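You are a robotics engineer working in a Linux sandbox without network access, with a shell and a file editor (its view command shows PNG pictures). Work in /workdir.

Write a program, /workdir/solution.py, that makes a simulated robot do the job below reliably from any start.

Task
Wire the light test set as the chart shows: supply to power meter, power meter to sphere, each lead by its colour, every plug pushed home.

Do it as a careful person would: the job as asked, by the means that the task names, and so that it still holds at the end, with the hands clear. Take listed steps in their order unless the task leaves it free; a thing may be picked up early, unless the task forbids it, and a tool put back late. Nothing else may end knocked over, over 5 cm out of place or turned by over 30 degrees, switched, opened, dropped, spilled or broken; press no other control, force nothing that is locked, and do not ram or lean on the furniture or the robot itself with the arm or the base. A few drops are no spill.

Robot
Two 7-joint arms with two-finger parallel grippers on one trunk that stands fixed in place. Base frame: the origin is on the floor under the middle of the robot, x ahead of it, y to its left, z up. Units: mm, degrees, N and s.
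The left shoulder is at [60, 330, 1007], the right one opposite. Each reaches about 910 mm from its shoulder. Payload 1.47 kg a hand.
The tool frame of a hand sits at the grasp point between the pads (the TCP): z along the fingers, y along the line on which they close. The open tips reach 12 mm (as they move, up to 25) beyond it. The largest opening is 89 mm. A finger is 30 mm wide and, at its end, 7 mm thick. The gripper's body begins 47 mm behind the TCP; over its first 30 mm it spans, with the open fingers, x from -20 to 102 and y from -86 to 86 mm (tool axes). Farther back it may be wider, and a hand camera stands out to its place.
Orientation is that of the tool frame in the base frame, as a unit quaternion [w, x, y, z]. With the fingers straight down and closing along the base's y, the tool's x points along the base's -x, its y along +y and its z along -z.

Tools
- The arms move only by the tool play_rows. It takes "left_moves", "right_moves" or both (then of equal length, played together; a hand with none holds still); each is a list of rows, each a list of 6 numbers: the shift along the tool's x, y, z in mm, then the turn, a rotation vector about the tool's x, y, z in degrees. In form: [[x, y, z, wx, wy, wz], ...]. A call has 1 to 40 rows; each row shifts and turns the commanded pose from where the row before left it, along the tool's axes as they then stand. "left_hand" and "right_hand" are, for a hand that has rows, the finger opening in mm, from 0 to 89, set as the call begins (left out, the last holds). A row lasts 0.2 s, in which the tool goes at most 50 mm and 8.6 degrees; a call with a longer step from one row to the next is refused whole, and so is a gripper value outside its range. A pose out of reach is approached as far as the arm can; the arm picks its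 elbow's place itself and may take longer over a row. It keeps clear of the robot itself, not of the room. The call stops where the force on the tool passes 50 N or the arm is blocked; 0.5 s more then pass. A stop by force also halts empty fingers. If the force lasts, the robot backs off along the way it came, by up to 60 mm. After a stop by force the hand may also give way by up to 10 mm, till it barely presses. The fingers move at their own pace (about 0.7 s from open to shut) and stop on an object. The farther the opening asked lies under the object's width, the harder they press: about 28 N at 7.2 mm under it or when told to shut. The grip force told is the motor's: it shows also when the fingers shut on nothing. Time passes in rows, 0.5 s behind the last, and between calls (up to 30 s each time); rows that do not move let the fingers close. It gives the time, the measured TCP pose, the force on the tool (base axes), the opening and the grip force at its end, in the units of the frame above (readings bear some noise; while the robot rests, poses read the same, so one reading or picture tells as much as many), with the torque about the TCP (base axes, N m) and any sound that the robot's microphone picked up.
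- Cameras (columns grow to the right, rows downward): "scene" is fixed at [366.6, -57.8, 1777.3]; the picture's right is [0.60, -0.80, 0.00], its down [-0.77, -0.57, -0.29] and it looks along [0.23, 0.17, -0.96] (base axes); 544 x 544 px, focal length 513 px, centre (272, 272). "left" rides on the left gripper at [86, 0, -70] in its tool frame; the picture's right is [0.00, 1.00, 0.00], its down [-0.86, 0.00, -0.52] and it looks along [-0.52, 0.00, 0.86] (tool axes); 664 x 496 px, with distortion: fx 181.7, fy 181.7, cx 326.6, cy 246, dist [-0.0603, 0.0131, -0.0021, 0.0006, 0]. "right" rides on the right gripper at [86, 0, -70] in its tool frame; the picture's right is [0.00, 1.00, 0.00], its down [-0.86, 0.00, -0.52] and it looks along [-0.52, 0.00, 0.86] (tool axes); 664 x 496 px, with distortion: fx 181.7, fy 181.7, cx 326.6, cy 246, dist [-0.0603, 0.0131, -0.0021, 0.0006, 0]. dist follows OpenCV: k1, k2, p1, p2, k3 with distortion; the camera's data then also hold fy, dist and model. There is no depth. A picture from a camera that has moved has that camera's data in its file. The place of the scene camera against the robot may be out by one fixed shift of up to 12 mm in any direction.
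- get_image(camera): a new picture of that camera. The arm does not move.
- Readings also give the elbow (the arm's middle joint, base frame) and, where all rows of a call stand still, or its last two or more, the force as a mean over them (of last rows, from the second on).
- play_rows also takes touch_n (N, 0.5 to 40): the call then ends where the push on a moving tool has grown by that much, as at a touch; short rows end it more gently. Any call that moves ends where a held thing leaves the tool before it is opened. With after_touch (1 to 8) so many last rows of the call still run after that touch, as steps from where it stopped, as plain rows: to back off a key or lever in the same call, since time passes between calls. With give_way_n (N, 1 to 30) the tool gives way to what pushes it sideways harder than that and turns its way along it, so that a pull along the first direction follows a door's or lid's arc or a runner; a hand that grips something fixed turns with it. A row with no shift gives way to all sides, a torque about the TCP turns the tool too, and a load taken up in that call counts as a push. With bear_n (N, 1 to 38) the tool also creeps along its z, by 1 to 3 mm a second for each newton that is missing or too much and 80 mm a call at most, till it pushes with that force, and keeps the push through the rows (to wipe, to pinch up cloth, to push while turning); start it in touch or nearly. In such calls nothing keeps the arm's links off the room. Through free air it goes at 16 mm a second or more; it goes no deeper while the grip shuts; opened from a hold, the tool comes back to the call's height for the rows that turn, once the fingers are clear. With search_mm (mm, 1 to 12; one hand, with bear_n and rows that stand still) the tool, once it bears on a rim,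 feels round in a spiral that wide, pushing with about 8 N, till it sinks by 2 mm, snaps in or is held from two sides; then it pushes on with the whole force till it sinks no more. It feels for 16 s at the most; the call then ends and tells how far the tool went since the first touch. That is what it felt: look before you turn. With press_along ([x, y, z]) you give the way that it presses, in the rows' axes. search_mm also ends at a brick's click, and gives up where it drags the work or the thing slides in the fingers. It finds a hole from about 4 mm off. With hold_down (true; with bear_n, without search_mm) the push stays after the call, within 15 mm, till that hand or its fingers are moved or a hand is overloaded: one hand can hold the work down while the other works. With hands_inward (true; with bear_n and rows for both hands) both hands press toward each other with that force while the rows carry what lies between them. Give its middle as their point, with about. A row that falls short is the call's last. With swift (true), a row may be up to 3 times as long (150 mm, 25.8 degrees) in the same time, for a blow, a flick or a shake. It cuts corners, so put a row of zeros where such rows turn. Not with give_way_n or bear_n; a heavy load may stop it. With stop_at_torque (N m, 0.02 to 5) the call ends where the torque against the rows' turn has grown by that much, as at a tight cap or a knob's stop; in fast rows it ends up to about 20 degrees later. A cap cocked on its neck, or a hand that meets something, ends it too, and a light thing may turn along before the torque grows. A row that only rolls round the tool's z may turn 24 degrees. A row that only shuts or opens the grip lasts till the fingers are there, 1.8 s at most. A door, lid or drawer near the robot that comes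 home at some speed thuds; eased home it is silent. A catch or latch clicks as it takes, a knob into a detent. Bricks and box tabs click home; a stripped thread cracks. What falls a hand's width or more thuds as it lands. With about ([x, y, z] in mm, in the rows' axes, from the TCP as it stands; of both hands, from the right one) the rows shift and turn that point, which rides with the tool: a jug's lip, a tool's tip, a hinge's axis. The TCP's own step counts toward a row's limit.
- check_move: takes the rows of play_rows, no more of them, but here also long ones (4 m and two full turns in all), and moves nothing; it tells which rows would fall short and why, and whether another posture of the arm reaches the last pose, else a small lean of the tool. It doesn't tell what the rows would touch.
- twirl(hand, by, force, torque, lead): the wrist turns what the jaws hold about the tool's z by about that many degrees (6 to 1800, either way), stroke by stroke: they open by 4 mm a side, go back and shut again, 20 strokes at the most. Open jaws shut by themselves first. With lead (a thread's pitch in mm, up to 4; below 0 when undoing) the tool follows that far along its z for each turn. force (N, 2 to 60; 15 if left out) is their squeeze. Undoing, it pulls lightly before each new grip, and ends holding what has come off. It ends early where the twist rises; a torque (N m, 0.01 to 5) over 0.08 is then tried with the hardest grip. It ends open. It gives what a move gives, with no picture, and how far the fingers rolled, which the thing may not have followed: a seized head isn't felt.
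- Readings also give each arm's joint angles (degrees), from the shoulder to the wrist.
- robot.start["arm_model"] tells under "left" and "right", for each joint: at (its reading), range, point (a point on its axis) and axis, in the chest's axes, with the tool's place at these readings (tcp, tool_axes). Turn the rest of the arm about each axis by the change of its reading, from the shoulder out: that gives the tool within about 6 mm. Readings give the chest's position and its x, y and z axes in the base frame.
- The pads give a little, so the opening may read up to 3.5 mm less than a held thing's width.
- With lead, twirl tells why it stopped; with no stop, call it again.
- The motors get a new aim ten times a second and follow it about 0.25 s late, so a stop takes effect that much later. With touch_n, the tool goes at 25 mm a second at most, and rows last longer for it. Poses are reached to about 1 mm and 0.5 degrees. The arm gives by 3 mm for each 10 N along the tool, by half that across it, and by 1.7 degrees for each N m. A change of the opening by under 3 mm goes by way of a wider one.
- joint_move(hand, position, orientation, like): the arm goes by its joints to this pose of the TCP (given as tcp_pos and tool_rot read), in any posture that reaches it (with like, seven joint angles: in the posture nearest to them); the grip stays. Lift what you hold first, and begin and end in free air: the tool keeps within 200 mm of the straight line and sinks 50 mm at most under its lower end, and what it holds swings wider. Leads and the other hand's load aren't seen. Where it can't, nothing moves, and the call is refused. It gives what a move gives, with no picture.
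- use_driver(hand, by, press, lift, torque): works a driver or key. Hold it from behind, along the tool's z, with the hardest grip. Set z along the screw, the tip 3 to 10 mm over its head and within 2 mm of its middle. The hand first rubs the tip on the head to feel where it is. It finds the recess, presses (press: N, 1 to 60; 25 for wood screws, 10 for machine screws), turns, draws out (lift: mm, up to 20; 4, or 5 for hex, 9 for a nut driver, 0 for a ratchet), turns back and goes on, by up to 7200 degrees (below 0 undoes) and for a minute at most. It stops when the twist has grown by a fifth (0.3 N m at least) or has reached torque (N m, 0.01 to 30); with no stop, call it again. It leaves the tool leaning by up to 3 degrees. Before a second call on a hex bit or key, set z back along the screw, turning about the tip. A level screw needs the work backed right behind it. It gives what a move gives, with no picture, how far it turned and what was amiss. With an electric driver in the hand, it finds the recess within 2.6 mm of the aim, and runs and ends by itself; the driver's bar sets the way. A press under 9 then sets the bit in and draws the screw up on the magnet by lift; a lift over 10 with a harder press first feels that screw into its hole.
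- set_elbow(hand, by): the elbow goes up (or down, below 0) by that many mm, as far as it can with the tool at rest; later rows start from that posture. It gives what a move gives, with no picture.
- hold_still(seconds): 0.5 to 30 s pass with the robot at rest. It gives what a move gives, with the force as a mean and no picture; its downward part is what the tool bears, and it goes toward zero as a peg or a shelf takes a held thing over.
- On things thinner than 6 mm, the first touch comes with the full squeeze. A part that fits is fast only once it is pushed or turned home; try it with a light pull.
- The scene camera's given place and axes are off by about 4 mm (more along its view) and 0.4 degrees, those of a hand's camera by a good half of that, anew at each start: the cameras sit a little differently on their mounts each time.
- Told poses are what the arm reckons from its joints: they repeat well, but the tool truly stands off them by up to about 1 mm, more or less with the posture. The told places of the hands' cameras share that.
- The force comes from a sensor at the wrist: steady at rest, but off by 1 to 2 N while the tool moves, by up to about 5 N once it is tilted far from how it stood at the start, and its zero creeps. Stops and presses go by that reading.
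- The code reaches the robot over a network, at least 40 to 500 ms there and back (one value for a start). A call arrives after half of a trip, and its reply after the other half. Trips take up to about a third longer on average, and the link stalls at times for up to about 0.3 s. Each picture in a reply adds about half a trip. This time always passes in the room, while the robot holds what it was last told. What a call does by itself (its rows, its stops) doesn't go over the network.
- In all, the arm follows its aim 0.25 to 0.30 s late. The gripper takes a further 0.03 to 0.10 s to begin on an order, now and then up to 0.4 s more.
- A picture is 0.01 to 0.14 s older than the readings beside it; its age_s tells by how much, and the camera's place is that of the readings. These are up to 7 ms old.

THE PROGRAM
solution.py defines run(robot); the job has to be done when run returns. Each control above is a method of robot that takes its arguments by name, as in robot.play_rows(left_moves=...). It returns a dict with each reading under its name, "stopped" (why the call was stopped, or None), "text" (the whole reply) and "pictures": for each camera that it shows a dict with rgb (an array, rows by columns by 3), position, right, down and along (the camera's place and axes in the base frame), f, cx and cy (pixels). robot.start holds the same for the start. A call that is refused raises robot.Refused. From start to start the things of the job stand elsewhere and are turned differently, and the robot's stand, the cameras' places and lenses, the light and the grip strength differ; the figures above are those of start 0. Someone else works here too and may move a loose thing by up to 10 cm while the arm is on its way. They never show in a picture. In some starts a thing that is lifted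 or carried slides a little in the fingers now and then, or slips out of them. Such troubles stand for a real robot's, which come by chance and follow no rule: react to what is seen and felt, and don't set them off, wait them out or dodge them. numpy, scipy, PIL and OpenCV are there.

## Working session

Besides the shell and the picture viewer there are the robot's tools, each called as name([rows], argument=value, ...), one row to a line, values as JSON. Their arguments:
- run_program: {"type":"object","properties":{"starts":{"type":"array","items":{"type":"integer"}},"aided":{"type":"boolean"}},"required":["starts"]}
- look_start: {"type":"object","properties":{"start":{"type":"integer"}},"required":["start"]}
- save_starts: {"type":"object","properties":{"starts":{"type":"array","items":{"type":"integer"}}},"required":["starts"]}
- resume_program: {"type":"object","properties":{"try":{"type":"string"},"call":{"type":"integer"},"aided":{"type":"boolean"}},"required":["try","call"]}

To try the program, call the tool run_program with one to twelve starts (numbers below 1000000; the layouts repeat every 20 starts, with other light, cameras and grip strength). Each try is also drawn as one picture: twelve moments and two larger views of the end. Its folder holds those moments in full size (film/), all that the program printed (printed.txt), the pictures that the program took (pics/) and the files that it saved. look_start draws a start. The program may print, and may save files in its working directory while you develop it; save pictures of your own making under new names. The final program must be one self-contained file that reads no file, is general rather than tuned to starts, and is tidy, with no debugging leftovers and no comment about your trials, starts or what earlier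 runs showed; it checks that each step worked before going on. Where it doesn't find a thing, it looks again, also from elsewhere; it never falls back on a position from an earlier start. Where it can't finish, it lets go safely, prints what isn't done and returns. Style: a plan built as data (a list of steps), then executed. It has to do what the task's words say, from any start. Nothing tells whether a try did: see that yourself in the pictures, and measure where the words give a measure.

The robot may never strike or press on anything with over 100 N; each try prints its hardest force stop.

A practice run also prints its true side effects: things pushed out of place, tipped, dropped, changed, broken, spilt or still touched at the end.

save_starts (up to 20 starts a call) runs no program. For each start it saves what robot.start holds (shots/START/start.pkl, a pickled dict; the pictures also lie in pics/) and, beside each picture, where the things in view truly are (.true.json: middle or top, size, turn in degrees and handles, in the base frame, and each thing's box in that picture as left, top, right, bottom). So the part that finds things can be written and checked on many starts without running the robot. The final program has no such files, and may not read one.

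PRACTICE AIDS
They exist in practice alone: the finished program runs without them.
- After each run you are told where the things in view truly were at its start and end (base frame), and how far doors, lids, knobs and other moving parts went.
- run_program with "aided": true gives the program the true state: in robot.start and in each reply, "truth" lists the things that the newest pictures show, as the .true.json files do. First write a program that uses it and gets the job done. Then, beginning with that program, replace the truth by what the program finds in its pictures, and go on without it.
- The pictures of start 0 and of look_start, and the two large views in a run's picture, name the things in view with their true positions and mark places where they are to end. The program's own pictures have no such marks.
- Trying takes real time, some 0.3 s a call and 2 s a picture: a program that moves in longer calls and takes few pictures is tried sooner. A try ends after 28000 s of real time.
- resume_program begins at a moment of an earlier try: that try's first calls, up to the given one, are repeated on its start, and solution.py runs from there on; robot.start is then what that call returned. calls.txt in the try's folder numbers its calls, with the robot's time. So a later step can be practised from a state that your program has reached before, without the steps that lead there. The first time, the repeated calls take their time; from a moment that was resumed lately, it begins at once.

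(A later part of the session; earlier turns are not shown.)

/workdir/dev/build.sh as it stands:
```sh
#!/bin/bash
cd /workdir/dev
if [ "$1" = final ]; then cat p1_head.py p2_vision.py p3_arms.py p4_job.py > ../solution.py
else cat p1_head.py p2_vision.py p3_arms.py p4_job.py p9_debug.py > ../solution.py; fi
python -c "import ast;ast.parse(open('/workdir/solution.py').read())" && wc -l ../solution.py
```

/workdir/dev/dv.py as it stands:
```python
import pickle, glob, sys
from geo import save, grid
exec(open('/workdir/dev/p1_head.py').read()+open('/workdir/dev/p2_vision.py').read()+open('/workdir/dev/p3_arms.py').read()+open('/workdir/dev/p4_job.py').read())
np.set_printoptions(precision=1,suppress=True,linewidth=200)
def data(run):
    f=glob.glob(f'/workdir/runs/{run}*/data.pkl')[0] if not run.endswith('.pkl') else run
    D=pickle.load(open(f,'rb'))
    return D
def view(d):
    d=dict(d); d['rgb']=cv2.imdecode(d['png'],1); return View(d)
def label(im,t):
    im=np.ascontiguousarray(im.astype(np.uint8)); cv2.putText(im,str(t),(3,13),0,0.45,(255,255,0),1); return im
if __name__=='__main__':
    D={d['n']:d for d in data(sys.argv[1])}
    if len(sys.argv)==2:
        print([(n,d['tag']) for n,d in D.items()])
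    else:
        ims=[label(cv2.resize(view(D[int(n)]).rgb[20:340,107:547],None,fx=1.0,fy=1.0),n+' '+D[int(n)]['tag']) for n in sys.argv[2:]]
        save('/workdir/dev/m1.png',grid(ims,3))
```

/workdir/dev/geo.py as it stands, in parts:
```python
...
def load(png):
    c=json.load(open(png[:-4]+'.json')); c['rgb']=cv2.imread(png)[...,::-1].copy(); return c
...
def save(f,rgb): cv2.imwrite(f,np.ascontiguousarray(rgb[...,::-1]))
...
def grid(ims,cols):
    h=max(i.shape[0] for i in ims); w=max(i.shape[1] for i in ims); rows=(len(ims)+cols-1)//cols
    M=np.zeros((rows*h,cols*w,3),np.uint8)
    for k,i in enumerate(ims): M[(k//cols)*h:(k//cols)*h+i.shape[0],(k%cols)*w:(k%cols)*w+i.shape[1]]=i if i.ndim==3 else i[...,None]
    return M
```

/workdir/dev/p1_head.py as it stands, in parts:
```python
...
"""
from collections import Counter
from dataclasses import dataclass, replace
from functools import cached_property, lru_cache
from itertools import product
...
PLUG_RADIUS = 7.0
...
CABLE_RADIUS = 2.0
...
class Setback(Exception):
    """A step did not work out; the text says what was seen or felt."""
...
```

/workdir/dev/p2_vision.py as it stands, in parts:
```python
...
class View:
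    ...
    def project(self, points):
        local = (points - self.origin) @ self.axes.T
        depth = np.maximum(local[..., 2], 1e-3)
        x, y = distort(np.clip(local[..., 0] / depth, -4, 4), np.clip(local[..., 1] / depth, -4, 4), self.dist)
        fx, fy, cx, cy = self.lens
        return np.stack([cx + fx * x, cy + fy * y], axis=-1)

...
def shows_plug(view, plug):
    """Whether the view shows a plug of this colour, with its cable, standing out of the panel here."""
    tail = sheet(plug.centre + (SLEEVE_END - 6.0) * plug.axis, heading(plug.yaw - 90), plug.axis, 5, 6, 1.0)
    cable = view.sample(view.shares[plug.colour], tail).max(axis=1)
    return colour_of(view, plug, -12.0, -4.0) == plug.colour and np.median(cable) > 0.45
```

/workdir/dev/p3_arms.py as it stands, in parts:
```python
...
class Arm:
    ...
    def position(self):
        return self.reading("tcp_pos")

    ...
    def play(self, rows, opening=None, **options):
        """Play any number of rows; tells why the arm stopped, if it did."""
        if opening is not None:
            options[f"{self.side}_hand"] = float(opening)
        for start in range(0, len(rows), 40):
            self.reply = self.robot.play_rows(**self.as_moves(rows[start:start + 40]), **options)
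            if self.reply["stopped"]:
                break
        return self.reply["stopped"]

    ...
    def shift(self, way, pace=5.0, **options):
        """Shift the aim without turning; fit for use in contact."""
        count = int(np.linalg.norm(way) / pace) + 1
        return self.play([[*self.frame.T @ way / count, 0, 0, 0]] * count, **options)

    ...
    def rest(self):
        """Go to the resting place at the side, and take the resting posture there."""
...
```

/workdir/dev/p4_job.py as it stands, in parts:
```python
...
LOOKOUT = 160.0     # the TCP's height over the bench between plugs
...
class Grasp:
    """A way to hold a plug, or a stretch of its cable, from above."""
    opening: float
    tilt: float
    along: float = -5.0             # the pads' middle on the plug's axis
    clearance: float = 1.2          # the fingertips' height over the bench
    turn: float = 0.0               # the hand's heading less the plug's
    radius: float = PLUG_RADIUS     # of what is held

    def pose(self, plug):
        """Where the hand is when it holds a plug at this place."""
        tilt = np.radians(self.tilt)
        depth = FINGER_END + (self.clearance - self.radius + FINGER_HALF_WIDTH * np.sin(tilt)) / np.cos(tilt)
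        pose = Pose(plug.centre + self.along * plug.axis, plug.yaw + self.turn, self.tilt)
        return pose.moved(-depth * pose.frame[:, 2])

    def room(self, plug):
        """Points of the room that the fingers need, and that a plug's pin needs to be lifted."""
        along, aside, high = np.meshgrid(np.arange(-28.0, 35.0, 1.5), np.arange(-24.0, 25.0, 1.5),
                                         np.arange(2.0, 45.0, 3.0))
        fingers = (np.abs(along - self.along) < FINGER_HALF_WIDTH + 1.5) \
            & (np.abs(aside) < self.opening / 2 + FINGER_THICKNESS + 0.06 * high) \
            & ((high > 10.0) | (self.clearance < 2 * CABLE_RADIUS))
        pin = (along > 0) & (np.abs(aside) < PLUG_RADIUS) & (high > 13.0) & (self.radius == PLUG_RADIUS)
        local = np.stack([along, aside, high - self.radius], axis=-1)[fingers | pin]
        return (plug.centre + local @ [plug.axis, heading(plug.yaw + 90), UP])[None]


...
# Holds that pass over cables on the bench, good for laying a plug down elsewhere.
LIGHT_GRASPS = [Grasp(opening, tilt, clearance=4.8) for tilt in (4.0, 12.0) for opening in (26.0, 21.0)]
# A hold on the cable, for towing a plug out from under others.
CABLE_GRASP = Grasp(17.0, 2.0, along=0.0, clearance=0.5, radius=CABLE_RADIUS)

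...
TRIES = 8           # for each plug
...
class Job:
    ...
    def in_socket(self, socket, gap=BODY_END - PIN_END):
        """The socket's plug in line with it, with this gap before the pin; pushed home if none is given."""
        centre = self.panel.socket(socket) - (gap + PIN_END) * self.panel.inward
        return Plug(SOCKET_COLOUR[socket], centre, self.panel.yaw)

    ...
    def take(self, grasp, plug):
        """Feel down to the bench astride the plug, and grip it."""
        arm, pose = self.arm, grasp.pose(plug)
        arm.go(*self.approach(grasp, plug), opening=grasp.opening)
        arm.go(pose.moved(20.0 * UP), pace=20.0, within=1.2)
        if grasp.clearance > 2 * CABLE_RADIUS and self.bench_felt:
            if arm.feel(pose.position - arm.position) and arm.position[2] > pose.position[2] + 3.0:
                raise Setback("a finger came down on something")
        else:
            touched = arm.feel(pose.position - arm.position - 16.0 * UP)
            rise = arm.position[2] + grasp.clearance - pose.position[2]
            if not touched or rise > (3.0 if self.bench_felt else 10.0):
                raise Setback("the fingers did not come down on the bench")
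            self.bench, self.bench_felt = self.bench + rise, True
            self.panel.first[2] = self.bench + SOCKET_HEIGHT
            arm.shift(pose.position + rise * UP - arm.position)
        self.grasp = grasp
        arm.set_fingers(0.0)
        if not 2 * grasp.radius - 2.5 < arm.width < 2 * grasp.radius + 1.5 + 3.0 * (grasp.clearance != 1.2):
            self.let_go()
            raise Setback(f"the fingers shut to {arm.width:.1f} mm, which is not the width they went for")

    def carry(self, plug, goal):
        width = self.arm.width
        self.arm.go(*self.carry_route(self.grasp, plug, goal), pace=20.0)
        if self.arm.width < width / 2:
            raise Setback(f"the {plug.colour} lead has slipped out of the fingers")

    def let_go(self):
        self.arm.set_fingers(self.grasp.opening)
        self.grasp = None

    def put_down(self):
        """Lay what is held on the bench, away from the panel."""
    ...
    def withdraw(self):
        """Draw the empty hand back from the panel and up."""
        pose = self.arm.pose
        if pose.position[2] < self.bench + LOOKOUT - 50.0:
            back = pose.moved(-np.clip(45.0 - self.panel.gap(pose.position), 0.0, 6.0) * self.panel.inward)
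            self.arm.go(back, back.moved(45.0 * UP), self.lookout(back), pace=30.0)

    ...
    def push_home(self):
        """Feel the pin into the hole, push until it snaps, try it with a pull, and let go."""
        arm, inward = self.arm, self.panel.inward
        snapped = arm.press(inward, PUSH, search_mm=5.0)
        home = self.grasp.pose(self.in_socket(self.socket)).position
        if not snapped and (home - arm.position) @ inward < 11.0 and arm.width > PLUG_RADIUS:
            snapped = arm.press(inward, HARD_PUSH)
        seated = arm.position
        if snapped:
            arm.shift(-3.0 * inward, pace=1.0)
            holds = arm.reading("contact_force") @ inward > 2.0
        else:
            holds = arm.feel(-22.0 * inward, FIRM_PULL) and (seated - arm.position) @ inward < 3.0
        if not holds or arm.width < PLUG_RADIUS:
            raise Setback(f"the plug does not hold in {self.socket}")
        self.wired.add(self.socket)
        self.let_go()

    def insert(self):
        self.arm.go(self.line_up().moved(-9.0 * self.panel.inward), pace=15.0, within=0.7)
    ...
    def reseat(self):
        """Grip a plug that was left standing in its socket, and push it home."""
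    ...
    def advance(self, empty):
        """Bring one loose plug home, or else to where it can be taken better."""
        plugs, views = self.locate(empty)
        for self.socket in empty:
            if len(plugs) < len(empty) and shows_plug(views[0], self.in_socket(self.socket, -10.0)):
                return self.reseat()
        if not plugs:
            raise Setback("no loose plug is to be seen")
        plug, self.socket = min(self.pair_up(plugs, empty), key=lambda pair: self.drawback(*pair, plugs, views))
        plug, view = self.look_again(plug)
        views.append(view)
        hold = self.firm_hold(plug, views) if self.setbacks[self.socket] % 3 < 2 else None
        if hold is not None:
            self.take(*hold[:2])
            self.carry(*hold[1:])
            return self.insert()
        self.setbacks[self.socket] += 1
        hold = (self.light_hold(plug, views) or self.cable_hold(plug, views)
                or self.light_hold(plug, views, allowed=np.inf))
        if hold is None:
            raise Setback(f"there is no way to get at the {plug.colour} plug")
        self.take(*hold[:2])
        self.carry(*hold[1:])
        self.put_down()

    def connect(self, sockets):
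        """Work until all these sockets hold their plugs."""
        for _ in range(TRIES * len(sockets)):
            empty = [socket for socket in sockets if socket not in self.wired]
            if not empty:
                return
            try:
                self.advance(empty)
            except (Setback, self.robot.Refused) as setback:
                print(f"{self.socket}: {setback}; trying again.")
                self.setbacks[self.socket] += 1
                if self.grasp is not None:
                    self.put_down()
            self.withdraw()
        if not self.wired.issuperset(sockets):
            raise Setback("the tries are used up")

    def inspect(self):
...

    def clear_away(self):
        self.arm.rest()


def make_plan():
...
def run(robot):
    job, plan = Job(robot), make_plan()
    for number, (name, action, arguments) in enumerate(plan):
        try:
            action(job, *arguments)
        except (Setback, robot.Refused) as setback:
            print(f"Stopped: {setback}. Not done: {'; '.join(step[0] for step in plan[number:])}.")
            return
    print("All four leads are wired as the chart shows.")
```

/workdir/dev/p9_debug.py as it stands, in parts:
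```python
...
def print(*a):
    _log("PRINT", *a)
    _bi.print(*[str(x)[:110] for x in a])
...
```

```bash
cd /workdir/dev && python - <<'E'
import re
s=open('p4_job.py').read()
def rep(a,b):
    global s
    assert s.count(a)==1,(s.count(a),a)
    s=s.replace(a,b)
rep('''    radius: float = PLUG_RADIUS     # of what is held

''','''    radius: float = PLUG_RADIUS     # of what is held
    spare: float = 1.5              # how much wider than that the grip may read

''')
rep("Grasp(opening, tilt, clearance=4.8) for","Grasp(opening, tilt, clearance=4.8, spare=4.5) for")
rep("clearance=0.5, radius=CABLE_RADIUS)","clearance=0.5, radius=CABLE_RADIUS, spare=4.5)")
rep("2 * grasp.radius + 1.5 + 3.0 * (grasp.clearance != 1.2):","2 * grasp.radius + grasp.spare:")
rep('''        self.wired.add(self.socket)
        self.let_go()
''','''        self.wired.add(self.socket)
        arm.shift(5.0 * inward, pace=1.5)
        self.let_go()
''')
rep('''        for self.socket in empty:
            if len(plugs) < len(empty) and shows_plug(views[0], self.in_socket(self.socket, -10.0)):
                return self.reseat()
''','''        standing = [socket for socket in empty if shows_plug(views[0], self.in_socket(socket, -10.0))]
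        if standing and len(plugs) < len(empty):
            self.socket = standing[0]
            return self.reseat()
''')
rep('''        self.carry(*hold[1:])
        self.put_down()

''','''        self.carry(*hold[1:])

''')
rep('''        for _ in range(TRIES * len(sockets)):
            empty = [socket for socket in sockets if socket not in self.wired]
            if not empty:
                return
            try:
                self.advance(empty)
            except (Setback, self.robot.Refused) as setback:
                print(f"{self.socket}: {setback}; trying again.")
                self.setbacks[self.socket] += 1
                if self.grasp is not None:
                    self.put_down()
            self.withdraw()
        if not self.wired.issuperset(sockets):
            raise Setback("the tries are used up")
''','''        for _ in range(TRIES * len(sockets)):
            empty = [socket for socket in sockets if socket not in self.wired]
            try:
                self.withdraw()
                if not empty:
                    return
                self.advance(empty)
            except (Setback, self.robot.Refused) as setback:
                print(f"Trying again: {setback}.")
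                self.setbacks[self.socket] += 1
        empty = [socket for socket in sockets if socket not in self.wired]
        if empty:
            raise Setback(f"the tries are used up, with no plug home in {', '.join(empty)}")
        self.withdraw()
''')
rep('''        """Draw the empty hand back from the panel and up."""
        pose = self.arm.pose
        if pose.position[2] < self.bench + LOOKOUT - 50.0:
''','''        """Lay down what is still held, and draw the hand back from the panel and up."""
        if self.grasp is not None:
            self.put_down()
        pose = self.arm.pose
        if self.panel is not None and pose.position[2] < self.bench + LOOKOUT - 50.0:
''')
rep('''    def clear_away(self):
        self.arm.rest()
''','''    def clear_away(self):
        self.withdraw()
        self.arm.rest()
''')
rep('''for step in plan[number:])}.")
            return
''','''for step in plan[number:])}.")
            with suppress(Setback, robot.Refused):
                job.clear_away()
            return
''')
open('p4_job.py','w').write(s)
h=open('p1_head.py').read()
h=h.replace("from collections import Counter\n","from collections import Counter\nfrom contextlib import suppress\n")
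open('p1_head.py','w').write(h)
E
./build.sh
cat > summ.sh <<'E'
#!/bin/bash
# one-line summary per run dir
for d in "$@"; do
  f=$d/log.txt
  echo "== $(basename $d) $(tail -1 $f | cut -c1-40) takes=$(grep -c '> take' $f) light=$(grep -c '< light_hold' $f) cable=$(grep -c '< cable_hold' $f) reseat=$(grep -c '> reseat' $f) jm=$(grep -c joint_move $f) nosnap=$(grep search_mm $f | grep -vc snap) falseshows=$(grep 'shows' $f | tail -8 | grep -c False)"
  grep -E 'PRINT|Traceback|Error' $f | grep -v 'All four' | cut -c1-170
done
E
chmod +x summ.sh
```

```text
1211 ../solution.py
```

run_program(starts=[0,1,2,3,5,6], aided=true)

```text
start 0: the program ran to its end; ended at 413 s after 208 calls; force stops 0; side effects: none; picture: runs/009_start0/film.png
truly, at the start (base frame, mm): red lead middle [397.0, 124.0, 739.0]; red plug middle [491.0, 205.0, 747.0], turned -73.0 degrees; red plug middle [519.0, 109.0, 747.0], turned -73.0 degrees; black lead middle [509.0, 59.0, 745.0]; black plug middle [600.0, 137.0, 747.0], turned -71.0 degrees; black plug middle [632.0, 42.0, 747.0], turned -71.0 degrees; yellow lead middle [502.0, -46.0, 742.0]; yellow plug middle [620.0, -8.0, 747.0], turned -96.0 degrees; yellow plug middle [610.0, -107.0, 747.0], turned -96.0 degrees; blue lead middle [445.0, -261.0, 742.0]; blue plug middle [554.0, -201.0, 747.0], turned -85.0 degrees; blue plug middle [563.0, -301.0, 747.0], turned -85.0 degrees
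truly, at the end (base frame, mm): red lead middle [594.0, 178.0, 760.0]; red plug middle [702.0, 260.0, 780.0], turned -90.0 degrees; red plug middle [702.0, 95.0, 780.0], turned -90.0 degrees; black lead middle [596.0, 125.0, 760.0]; black plug middle [702.0, 200.0, 780.0], turned -90.0 degrees; black plug middle [702.0, 40.0, 780.0], turned -90.0 degrees; yellow lead middle [601.0, -149.0, 760.0]; yellow plug middle [702.0, -40.0, 780.0], turned -90.0 degrees; yellow plug middle [702.0, -260.0, 780.0], turned -90.0 degrees; blue lead middle [592.0, -156.0, 760.0]; blue plug middle [702.0, -95.0, 780.0], turned -90.0 degrees; blue plug middle [702.0, -200.0, 780.0], turned -90.0 degrees
All four leads are wired as the chart shows.

start 1: the program ran to its end; ended at 328 s after 188 calls; force stops 0; side effects: none; picture: runs/009_start1/film.png
truly, at the start (base frame, mm): red lead middle [449.0, 257.0, 742.0]; red plug middle [571.0, 277.0, 747.0], turned -105.0 degrees; red plug middle [546.0, 180.0, 747.0], turned -105.0 degrees; black lead middle [429.0, -39.0, 743.0]; black plug middle [556.0, -39.0, 747.0], turned -112.0 degrees; black plug middle [513.0, -127.0, 747.0], turned -114.0 degrees; yellow lead middle [482.0, -97.0, 742.0]; yellow plug middle [605.0, -112.0, 747.0], turned -121.0 degrees; yellow plug middle [554.0, -198.0, 747.0], turned -121.0 degrees; blue lead middle [449.0, -289.0, 742.0]; blue plug middle [565.0, -243.0, 747.0], turned -92.0 degrees; blue plug middle [561.0, -343.0, 747.0], turned -92.0 degrees
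truly, at the end (base frame, mm): red lead middle [544.0, 125.0, 760.0]; red plug middle [652.0, 210.0, 780.0], turned -90.0 degrees; red plug middle [652.0, 45.0, 780.0], turned -90.0 degrees; black lead middle [543.0, 72.0, 761.0]; black plug middle [652.0, 150.0, 780.0], turned -90.0 degrees; black plug middle [652.0, -10.0, 780.0], turned -91.0 degrees; yellow lead middle [551.0, -198.0, 760.0]; yellow plug middle [652.0, -90.0, 780.0], turned -90.0 degrees; yellow plug middle [652.0, -310.0, 780.0], turned -90.0 degrees; blue lead middle [541.0, -191.0, 759.0]; blue plug middle [652.0, -145.0, 780.0], turned -90.0 degrees; blue plug middle [652.0, -250.0, 780.0], turned -90.0 degrees
All four leads are wired as the chart shows.

start 2: the program ran to its end; ended at 464 s after 271 calls; force stops 0; side effects: none; picture: runs/009_start2/film.png
truly, at the start (base frame, mm): red lead middle [420.0, 31.0, 742.0]; red plug middle [544.0, 39.0, 747.0], turned -110.0 degrees; red plug middle [508.0, -58.0, 747.0], turned -108.0 degrees; black lead middle [480.0, -58.0, 743.0]; black plug middle [600.0, -28.0, 747.0], turned -100.0 degrees; black plug middle [584.0, -127.0, 747.0], turned -100.0 degrees; yellow lead middle [481.0, -184.0, 742.0]; yellow plug middle [605.0, -185.0, 747.0], turned -114.0 degrees; yellow plug middle [564.0, -277.0, 747.0], turned -114.0 degrees; blue lead middle [457.0, -462.0, 742.0]; blue plug middle [544.0, -373.0, 747.0], turned -68.0 degrees; blue plug middle [581.0, -466.0, 747.0], turned -68.0 degrees
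truly, at the end (base frame, mm): red lead middle [544.0, 28.0, 761.0]; red plug middle [652.0, 110.0, 780.0], turned -90.0 degrees; red plug middle [652.0, -55.0, 780.0], turned -90.0 degrees; black lead middle [543.0, -29.0, 759.0]; black plug middle [652.0, 50.0, 780.0], turned -90.0 degrees; black plug middle [652.0, -110.0, 780.0], turned -90.0 degrees; yellow lead middle [551.0, -299.0, 762.0]; yellow plug middle [652.0, -190.0, 780.0], turned -90.0 degrees; yellow plug middle [651.0, -410.0, 780.0], turned -90.0 degrees; blue lead middle [540.0, -298.0, 759.0]; blue plug middle [652.0, -245.0, 780.0], turned -90.0 degrees; blue plug middle [652.0, -350.0, 780.0], turned -90.0 degrees
Trying again: the plug does not hold in meter IN L.
Trying again: the red lead has slipped out of the fingers.
All four leads are wired as the chart shows.

start 3: the program ran to its end; ended at 391 s after 202 calls; force stops 0; side effects: none; picture: runs/009_start3/film.png
truly, at the start (base frame, mm): red lead middle [470.0, 212.0, 742.0]; red plug middle [592.0, 240.0, 747.0], turned -101.0 degrees; red plug middle [573.0, 142.0, 747.0], turned -101.0 degrees; black lead middle [425.0, 37.0, 742.0]; black plug middle [532.0, 100.0, 747.0], turned -83.0 degrees; black plug middle [544.0, 1.0, 747.0], turned -83.0 degrees; yellow lead middle [462.0, -188.0, 742.0]; yellow plug middle [566.0, -119.0, 747.0], turned -80.0 degrees; yellow plug middle [583.0, -218.0, 747.0], turned -80.0 degrees; blue lead middle [448.0, -341.0, 742.0]; blue plug middle [560.0, -286.0, 747.0], turned -88.0 degrees; blue plug middle [564.0, -386.0, 747.0], turned -88.0 degrees
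truly, at the end (base frame, mm): red lead middle [544.0, 128.0, 760.0]; red plug middle [652.0, 210.0, 780.0], turned -90.0 degrees; red plug middle [652.0, 45.0, 780.0], turned -90.0 degrees; black lead middle [544.0, 69.0, 761.0]; black plug middle [652.0, 150.0, 780.0], turned -90.0 degrees; black plug middle [652.0, -10.0, 780.0], turned -90.0 degrees; yellow lead middle [551.0, -199.0, 760.0]; yellow plug middle [652.0, -90.0, 780.0], turned -90.0 degrees; yellow plug middle [652.0, -310.0, 780.0], turned -90.0 degrees; blue lead middle [540.0, -195.0, 759.0]; blue plug middle [652.0, -145.0, 780.0], turned -90.0 degrees; blue plug middle [652.0, -250.0, 780.0], turned -89.0 degrees
All four leads are wired as the chart shows.

start 5: the program ran to its end; ended at 404 s after 235 calls; force stops 0; side effects: none; picture: runs/009_start5/film.png
truly, at the start (base frame, mm): red lead middle [401.0, 114.0, 742.0]; red plug middle [511.0, 172.0, 747.0], turned -86.0 degrees; red plug middle [518.0, 72.0, 747.0], turned -86.0 degrees; black lead middle [364.0, -49.0, 743.0]; black plug middle [470.0, 15.0, 747.0], turned -82.0 degrees; black plug middle [483.0, -84.0, 747.0], turned -82.0 degrees; yellow lead middle [397.0, -115.0, 742.0]; yellow plug middle [520.0, -133.0, 747.0], turned -122.0 degrees; yellow plug middle [467.0, -218.0, 747.0], turned -122.0 degrees; blue lead middle [405.0, -377.0, 742.0]; blue plug middle [514.0, -316.0, 747.0], turned -85.0 degrees; blue plug middle [523.0, -416.0, 747.0], turned -85.0 degrees
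truly, at the end (base frame, mm): red lead middle [494.0, 79.0, 760.0]; red plug middle [602.0, 160.0, 780.0], turned -90.0 degrees; red plug middle [602.0, -5.0, 780.0], turned -90.0 degrees; black lead middle [493.0, 21.0, 761.0]; black plug middle [602.0, 100.0, 780.0], turned -90.0 degrees; black plug middle [602.0, -60.0, 780.0], turned -90.0 degrees; yellow lead middle [502.0, -251.0, 759.0]; yellow plug middle [602.0, -140.0, 780.0], turned -90.0 degrees; yellow plug middle [602.0, -360.0, 780.0], turned -90.0 degrees; blue lead middle [492.0, -248.0, 760.0]; blue plug middle [602.0, -195.0, 780.0], turned -90.0 degrees; blue plug middle [602.0, -300.0, 780.0], turned -90.0 degrees
All four leads are wired as the chart shows.

start 6: the program ran to its end; ended at 450 s after 238 calls; force stops 0; side effects: none; picture: runs/009_start6/film.png
truly, at the start (base frame, mm): red lead middle [478.0, 78.0, 744.0]; red plug middle [554.0, 175.0, 747.0], turned -60.0 degrees; red plug middle [603.0, 90.0, 747.0], turned -67.0 degrees; black lead middle [518.0, 8.0, 742.0]; black plug middle [642.0, 19.0, 747.0], turned -108.0 degrees; black plug middle [608.0, -78.0, 747.0], turned -110.0 degrees; yellow lead middle [517.0, -173.0, 742.0]; yellow plug middle [630.0, -121.0, 747.0], turned -89.0 degrees; yellow plug middle [631.0, -220.0, 747.0], turned -89.0 degrees; blue lead middle [534.0, -395.0, 742.0]; blue plug middle [624.0, -309.0, 747.0], turned -70.0 degrees; blue plug middle [658.0, -403.0, 747.0], turned -70.0 degrees
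truly, at the end (base frame, mm): red lead middle [594.0, 70.0, 765.0]; red plug middle [702.0, 160.0, 780.0], turned -89.0 degrees; red plug middle [701.0, -5.0, 780.0], turned -90.0 degrees; black lead middle [593.0, 18.0, 760.0]; black plug middle [702.0, 100.0, 780.0], turned -90.0 degrees; black plug middle [702.0, -60.0, 780.0], turned -90.0 degrees; yellow lead middle [601.0, -249.0, 759.0]; yellow plug middle [702.0, -140.0, 780.0], turned -90.0 degrees; yellow plug middle [702.0, -360.0, 780.0], turned -90.0 degrees; blue lead middle [592.0, -252.0, 760.0]; blue plug middle [702.0, -195.0, 780.0], turned -90.0 degrees; blue plug middle [702.0, -300.0, 780.0], turned -90.0 degrees
Trying again: the right arm stays 9 mm short of its aim.
All four leads are wired as the chart shows.
```

```bash
cd /workdir/runs && ../dev/summ.sh 009_start*; grep -n -B22 -A8 'does not hold' 009_start2/log.txt | grep -v picture | sed 's/play_rows//; s/J \[.*\]//' | cut -c1-190
```

```text
== 009_start0 [ 413.0] real seconds 330 takes=9 light=0 cable=1 reseat=0 jm=3 nosnap=0 falseshows=0
== 009_start1 [ 328.3] real seconds 277 takes=8 light=0 cable=0 reseat=0 jm=2 nosnap=0 falseshows=0
== 009_start2 [ 464.1] real seconds 385 takes=13 light=1 cable=3 reseat=0 jm=2 nosnap=1 falseshows=0
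[ 258.4] PRINT Trying again: the plug does not hold in meter IN L.
[ 283.1] PRINT Trying again: the red lead has slipped out of the fingers.
== 009_start3 [ 391.1] real seconds 305 takes=9 light=0 cable=1 reseat=0 jm=2 nosnap=0 falseshows=0
== 009_start5 [ 404.0] real seconds 326 takes=11 light=0 cable=3 reseat=0 jm=2 nosnap=0 falseshows=0
== 009_start6 [ 450.2] real seconds 352 takes=11 light=1 cable=2 reseat=0 jm=2 nosnap=0 falseshows=0
[ 189.9] PRINT Trying again: the right arm stays 9 mm short of its aim.
251-[ 226.4]       in_the_way Plug red [535.7 -43.  747.2] 2 1
252-[ 226.4]       in_the_way Plug red [535.7 -43.  747.2] 2 1
253-[ 226.4]       in_the_way Plug red [535.7 -43.  747.2] 2 1
254-[ 226.4] < firm_hold [G(o26 t10 a-5 c1.2 r0), <red [535.7 -43.  747.2] -10 m0.02 err(-2.2,-0.9,0.2,0.5)>, <red [582.3 -55.2 780.2] 0 m0.00>]
255-[ 226.4] > take meter IN L [G(o26 t10 a-5 c1.2 r0), <red [535.7 -43.  747.2] -10 m0.02 err(-2.2,-0.9,0.2,0.5)>]
256-[ 229.3]     #137  r 6 {'right_hand': 26.0} p [527.  -40.8 828.3] ytr [-9.6  9.9  0. ] F [-0.3  0.   0. ] w 26.4  
257-[ 230.6]     #138  r 3 {} p [527.  -41.6 788.6] ytr [-9.4  9.9  0. ] F [ 0.   0.1 -0.1] w 26.4  
258-[ 234.5]     #139  r 24 {'touch_n': 3.0} p [527.4 -42.  767.3] ytr [-9.4  9.9  0. ] F [0.  0.  0.7] w 26.4  stopped in row 16 (right hand): the force on the tool changed by as mu
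259-[ 235.4]     #140  r 1 {} p [526.6 -41.5 768.4] ytr [-9.4  9.9  0. ] F [-0.1  0.  -0.3] w 26.4  
260-[ 236.8]     #141  r 3 {'right_hand': 0.0} p [526.7 -41.6 768.4] ytr [-9.4  9.9  0. ] F [ 0.1 -0.3 -0.1] w 13.6  
261-[ 239.5]     #142  r 10 {} p [573.5 -55.3 802. ] ytr [ 0.1 10.3  0.2] F [-0.1 -0.1  0.1] w 13.6  
263-[ 239.5]     INHAND true-nominal [2.7 0.3 0.4] yaw 0.0
264-[ 239.5] < find_slide 0.5000000000000812
265-[ 239.5] < find_hole [664.3 -55.1 778.7]
266-[ 241.2]     #144  r 4 {} p [614.3 -55.4 800.5] ytr [ 0.1 10.1 -0.4] F [-0.2  0.2 -0.4] w 13.6  
267-[ 242.2]     #145  r 2 {} p [614.7 -54.7 802.2] ytr [ 0.1  9.6 -0. ] F [ 0.  -0.1 -0.1] w 13.6  
268-[ 245.1]     #146  r 21 {'touch_n': 3.0} p [627.1 -55.1 802. ] ytr [-0.   9.4 -0.1] F [ 0.7  0.4 -0.7] w 13.6  stopped in row 11 (right hand): the force on the tool changed by as mu
269-[ 245.1] > push_home meter IN L 
270-[ 255.1]     #147  r 5 {'bear_n': 18.0, 'search_mm': 5.0} p [635.7 -54.1 804.2] ytr [-0.3  5.2 -1.9] F [-1.6 -0.9 -0.5] w 13.6 
271-[ 256.8]     #148  r 5 {'bear_n': 26.0} p [641.3 -53.8 801.6] ytr [-0.3  3.4 -2.5] F [-23.8  -8.2   3.8] w 14.1   heard: snap
272-[ 258.4]     #149  r 4 {} p [641.2 -53.9 801.3] ytr [-0.3  3.9 -2.4] F [-16.6  -5.1   1.5] w 14.1  
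273:[ 258.4] PRINT Trying again: the plug does not hold in meter IN L.
274-[ 258.4] > put_down meter IN L 
275-[ 261.1]     #150  r 40 {'touch_n': 13.0} p [638.6 -54.3 801.3] ytr [-0.3  4.6 -1.9] F [-2.6 -1.  -3.5] w 14.1  stopped in row 10 (right hand): the force on the tool changed by as mu
276-[ 262.4]     #151  r 22 {'touch_n': 3.0} p [638.7 -54.3 801.3] ytr [-0.4  4.5 -1.9] F [-0.8 -0.2 -1.1] w 14.1  stopped in row 3 (right hand): the force on the tool changed by as muc
277-[ 263.8]     #152  r 3 {'right_hand': 26.0} p [639.7 -53.6 801.2] ytr [-0.4  4.9 -2. ] F [-0.2 -0.1 -0.1] w 25.5  
278-[ 266.1]     #153  r 8 {} p [603.8 -54.5 899.5] ytr [-0.5  5.   0.1] F [ 0.  -0.2  0. ] w 25.5  
279-[ 266.1] > locate meter IN L 
280-[ 267.2]     #154  r 2 {'right_hand': 26.0} p [604.5 -44.  900.8] ytr [0.  4.9 0.2] F [ 0.  -0.1 -0.3] w 25.5  
```

```bash
cd /workdir/runs && grep -n -B12 -A6 'slipped' 009_start2/log.txt | grep -v picture | sed 's/play_rows//; s/J \[.*\]//' | cut -c1-190; echo; grep -n -B10 -A5 'short of' 009_start6/log.txt | grep -v picture | sed 's/play_rows//' | cut -c1-200
```

```text
305-[ 271.0]       in_the_way Stretch red [500.9 -13.4 747.1] 3 218
306-[ 271.0]       in_the_way Stretch red [496.5  -9.3 747.1] 3 218
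307-[ 271.0]       in_the_way Stretch red [492.5  -4.8 747.1] 3 219
308-[ 271.0]       in_the_way Stretch red [500.9 -13.4 742.1] 3 116
309-[ 271.0] < cable_hold [G(o17 t2 a0 c0.5 r0), <red [610.9 -52.9 742.1] -3 m0.00>, <red [539.1 -49.6 745.1] -3 m0.00>]
310-[ 271.0] > take meter IN L [G(o17 t2 a0 c0.5 r0), <red [610.9 -52.9 742.1] -3 m0.00>]
311-[ 273.4]     #161  r 5 {'right_hand': 17.0} p [609.7 -52.  826. ] ytr [-2.6  1.9  0.2] F [0.  0.1 0. ] w 16.7  
312-[ 274.6]     #162  r 3 {} p [610.1 -52.7 786.2] ytr [-2.6  1.9  0.2] F [ 0.   0.1 -0.2] w 16.7  
313-[ 278.7]     #163  r 25 {'touch_n': 3.0} p [611.3 -53.5 765.7] ytr [-2.6  1.9  0.2] F [-0.1 -0.3  0.5] w 16.7  stopped in row 17 (right hand): the force on the tool changed by as mu
314-[ 279.6]     #164  r 1 {} p [610.1 -53.1 765.8] ytr [-2.6  1.9  0.2] F [-0.2 -0.4  0.1] w 16.7  
315-[ 281.0]     #165  r 3 {'right_hand': 0.0} p [610.2 -53.3 765.5] ytr [-2.6  1.9  0.2] F [ 0.1 -0.8  0. ] w 7.3  
316-[ 283.1]     #166  r 7 {} p [538.2 -49.  769.4] ytr [-2.7  2.2  0.1] F [ 0.1  0.  -0.2] w 2.0   heard: pop
317:[ 283.1] PRINT Trying again: the red lead has slipped out of the fingers.
318-[ 283.1] > put_down meter IN L 
319-[ 284.6]     #167  r 3 {'right_hand': 17.0} p [538.3 -49.  769.4] ytr [-2.7  2.2  0.1] F [-0.1 -0.1  0. ] w 17.2  
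320-[ 286.6]     #168  r 7 {} p [538.3 -49.  900.3] ytr [-2.8  2.1 -0.1] F [ 0.  -0.2 -0.3] w 17.2  
321-[ 286.6] > locate meter IN L 
322-[ 287.9]     #169  r 3 {'right_hand': 26.0} p [604.4 -57.2 899.8] ytr [-0.   4.9 -0.2] F [-0.1 -0.2 -0.3] w 26.0  

175-[ 174.9]     #90  r 3 {} p [602.4  37.5 787.4] ytr [-22.4   2.2  -0.3] F [0.1 0.2 0.1] w 16.7 J [   6   57 -101] 
176-[ 179.0]     #91  r 25 {'touch_n': 3.0} p [601.7  37.4 766.9] ytr [-22.4   2.2  -0.3] F [-0.2 -0.1  0.9] w 16.7 J [   6   59 -101] stopped in row 17 (right hand): the force on the tool changed by 
177-[ 180.1]     #92  r 1 {} p [601.7  37.4 766.9] ytr [-22.4   2.2  -0.3] F [-0.3  0.   0.5] w 16.7 J [   6   59 -100] 
178-[ 181.7]     #93  r 3 {'right_hand': 0.0} p [602.3  38.4 766.9] ytr [-22.4   2.2  -0.3] F [0.2 0.2 0.7] w 3.0 J [   6   59 -101] 
179-[ 183.7]     #94  r 6 {} p [551.9  57.8 770.2] ytr [-22.    1.8  -0.2] F [0.4 0.2 0.2] w 3.0 J [  6  54 -95] 
180-[ 183.7] > put_down supply N 
181-[ 184.9]     #95  r 2 {'touch_n': 3.0} p [552.2  57.8 769.2] ytr [-22.    1.8  -0.2] F [0.1 0.  0.3] w 3.0 J [  6  54 -95] 
182-[ 186.5]     #96  r 3 {'right_hand': 17.0} p [552.2  57.8 769.3] ytr [-22.    1.8  -0.2] F [ 0.2 -0.1  0.6] w 17.1 J [  6  54 -95] 
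183-[ 188.7]     #97  r 7 {} p [560.2  49.9 894.4] ytr [-22.4   2.8   0.4] F [ 15.8  -2.8 -10.8] w 16.7 J [   4   44 -100] 
184-[ 189.9]     #98  r 2 {} p [558.2  52.1 898.7] ytr [-22.4   2.7  -0.2] F [ 25.2  -5.1 -18.1] w 16.3 J [   4   44 -100] 
185:[ 189.9] PRINT Trying again: the right arm stays 9 mm short of its aim.
186-[ 189.9] > locate supply N 
187-[ 191.7]     #99  r 5 {'right_hand': 26.0} p [639.5  35.3 907.8] ytr [0.5 3.3 0.8] F [0.1 0.2 0.4] w 25.5 J [   8   54 -131] 
188-[ 192.9]     #100  r 2 {'right_hand': 26.0} p [654.6  19.5 901.2] ytr [-0.1  5.   0. ] F [-0.1  0.4  0.4] w 25.5 J [   6   55 -132] 
190-[ 192.9] < locate [[<black [594.8  46.3 748.4] -12 m0.06 err(1.8,-0.0,1.4,0.5)>], []]
```

```bash
cd /workdir/dev && python dv.py 009_start6 | cut -c1-1500; sed -n 150,176p ../runs/009_start6/log.txt | grep -v in_the_way | sed 's/play_rows//; s/J \[.*\]//' | cut -c1-170; ls ../runs/009_start6/film ../runs/009_start6/pics | head -30
```

```text
[(5, 'get_ready'), (10, 'get_ready'), (12, 'find_sockets'), (17, 'find_sockets'), (21, 'look_down'), (24, 'look_down'), (32, 'line_up'), (42, 'look_down'), (44, 'look_down'), (52, 'line_up'), (62, 'look_down'), (66, 'look_down'), (74, 'line_up'), (83, 'look_down'), (85, 'look_down'), (87, 'look_down'), (101, 'look_down'), (103, 'look_down'), (114, 'look_down'), (118, 'look_down'), (126, 'line_up'), (137, 'look_down'), (139, 'look_down'), (147, 'line_up'), (158, 'look_down'), (160, 'look_down'), (168, 'line_up'), (178, 'look_down'), (180, 'look_down'), (188, 'line_up'), (198, 'look_down'), (200, 'look_down'), (202, 'look_down'), (215, 'look_down'), (217, 'look_down'), (225, 'line_up'), (234, 'look_down'), (236, 'look_down')]
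[ 167.8] > cable_hold supply N 
[ 170.0]     #86  r 2 {'right_hand': 26.0} p [649.5  51.1 856.6] ytr [ 0.2  1.8 -0.1] F [0.1 0.3 0.1] w 25.5  
[ 170.0]     picture {'camera': 'right'} 87
[ 170.0] < cable_hold [G(o17 t2 a0 c0.5 r0), <black [602.7  37.7 743.2] -22 m0.00>, <black [552.7  58.2 746.2] -22 m0.00>]
[ 170.0] > take supply N [G(o17 t2 a0 c0.5 r0), <black [602.7  37.7 743.2] -22 m0.00>]
[ 173.4]     #89  r 7 {'right_hand': 17.0} p [601.8  38.7 826.6] ytr [-22.4   1.8   0.4] F [0.2 0.  0.1] w 16.7  
[ 174.9]     #90  r 3 {} p [602.4  37.5 787.4] ytr [-22.4   2.2  -0.3] F [0.1 0.2 0.1] w 16.7  
[ 179.0]     #91  r 25 {'touch_n': 3.0} p [601.7  37.4 766.9] ytr [-22.4   2.2  -0.3] F [-0.2 -0.1  0.9] w 16.7  stopped in row 17 (right hand): the force on the tool cha
../runs/009_start6/film:
00_0s.png
01_23s.png
02_46s.png
03_76s.png
04_99s.png
05_122s.png
06_153s.png
07_190s.png
08_237s.png
09_294s.png
10_368s.png
11_450s.png

../runs/009_start6/pics:
000_left.json
000_left.png
000_right.json
000_right.png
000_scene.json
000_scene.png
006_right.json
006_right.png
013_left.json
013_left.png
016_right.json
016_right.png
022_left.json
022_left.png
028_left.json
```

```bash
cd /workdir/dev && python dv.py 009_start6 83 85 87 101 103 114 && python - <<'E'
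import cv2,numpy as np
a=cv2.imread('m1.png'); b=cv2.imread('../runs/009_start6/film/07_190s.png'); print(a.shape,b.shape)
E
```

```text
(640, 1320, 3) (400, 640, 3)
```

View /workdir/dev/m1.png

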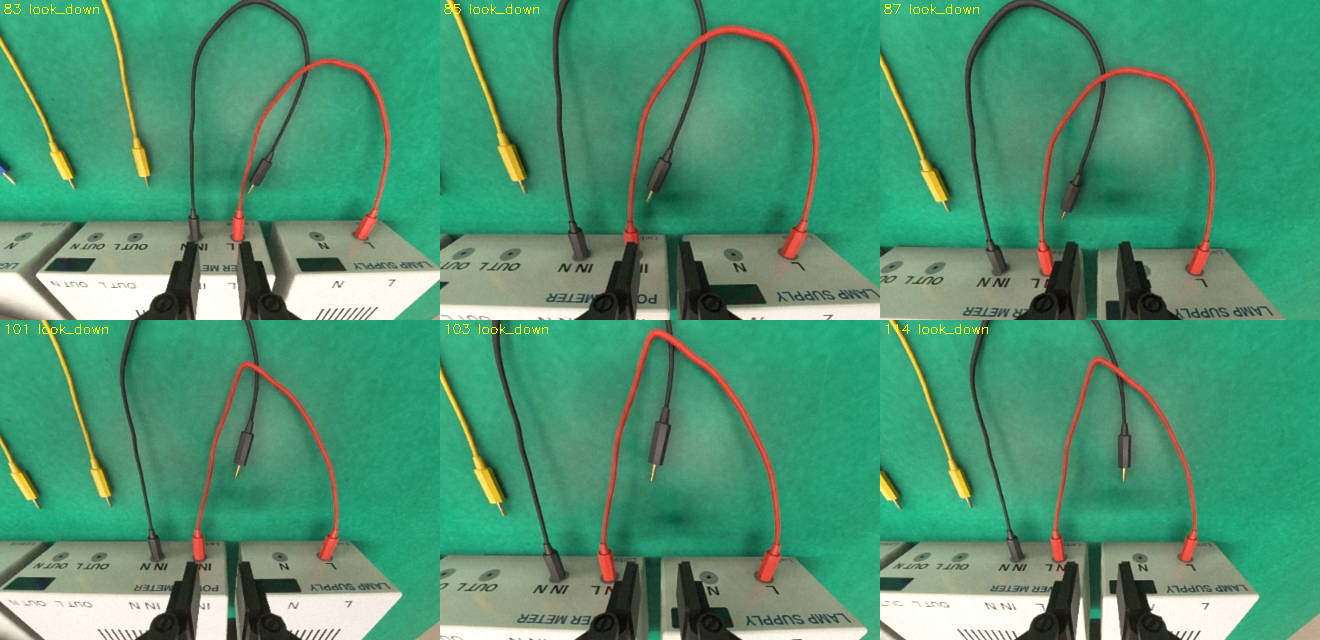

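View /workdir/runs/009_start6/film/07_190s.png

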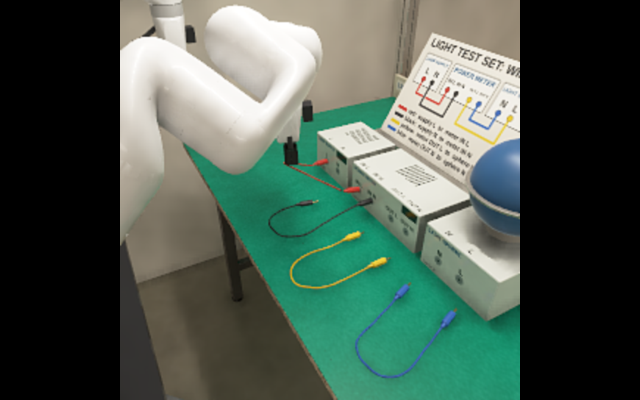

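```bash
cd /workdir/dev && cat > cases.py <<'E'
"""montage of the close views at which no firm hold was chosen"""
from dv import *
import re,os
ims=[]
for run in sys.argv[1:]:
    run=os.path.basename(run.rstrip('/'))
    D={d['n']:d for d in data(run+'/') } if False else {d['n']:d for d in pickle.load(open(f'/workdir/runs/{run}/data.pkl','rb'))}
    L=open(f'/workdir/runs/{run}/log.txt').read().splitlines()
    for i,l in enumerate(L):
        if '> light_hold' in l and 'look_again' in ''.join(L[max(0,i-9):i]):
            j=i
            while '< look_again' not in L[j]: j-=1
            k=j
            while 'picture' not in L[k]: k-=1
            n=int(L[k].split()[-1]); d=D[n]; v=view(d)
            m=re.search(r'<(\w+) \[(.*?)\] (-?\d+)',L[j]); c=np.array(m[2].split(),float)
            counts=[x.split()[-1] for x in L[j:i] if 'in_the_way' in x]
            e=i
            while '> take' not in L[e] and 'PRINT' not in L[e]: e+=1
            kind=re.search(r'c(\d\.\d)',L[e]); 
            p=v.project(c).astype(int); im=np.ascontiguousarray(v.rgb.astype(np.uint8))
            cv2.circle(im,tuple(map(int,p)),2,(255,255,255),-1)
            x0=int(np.clip(p[0]-130,0,664-260)); y0=int(np.clip(p[1]-140,0,496-250))
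            ims.append(label(im[y0:y0+250,x0:x0+260],f"{run[4:]} {n} {','.join(counts)} {kind and kind[1]}"))
print(len(ims)); save('/workdir/dev/m1.png',grid(ims,5))
E
python cases.py ../runs/009_start*
```

```text
12
```

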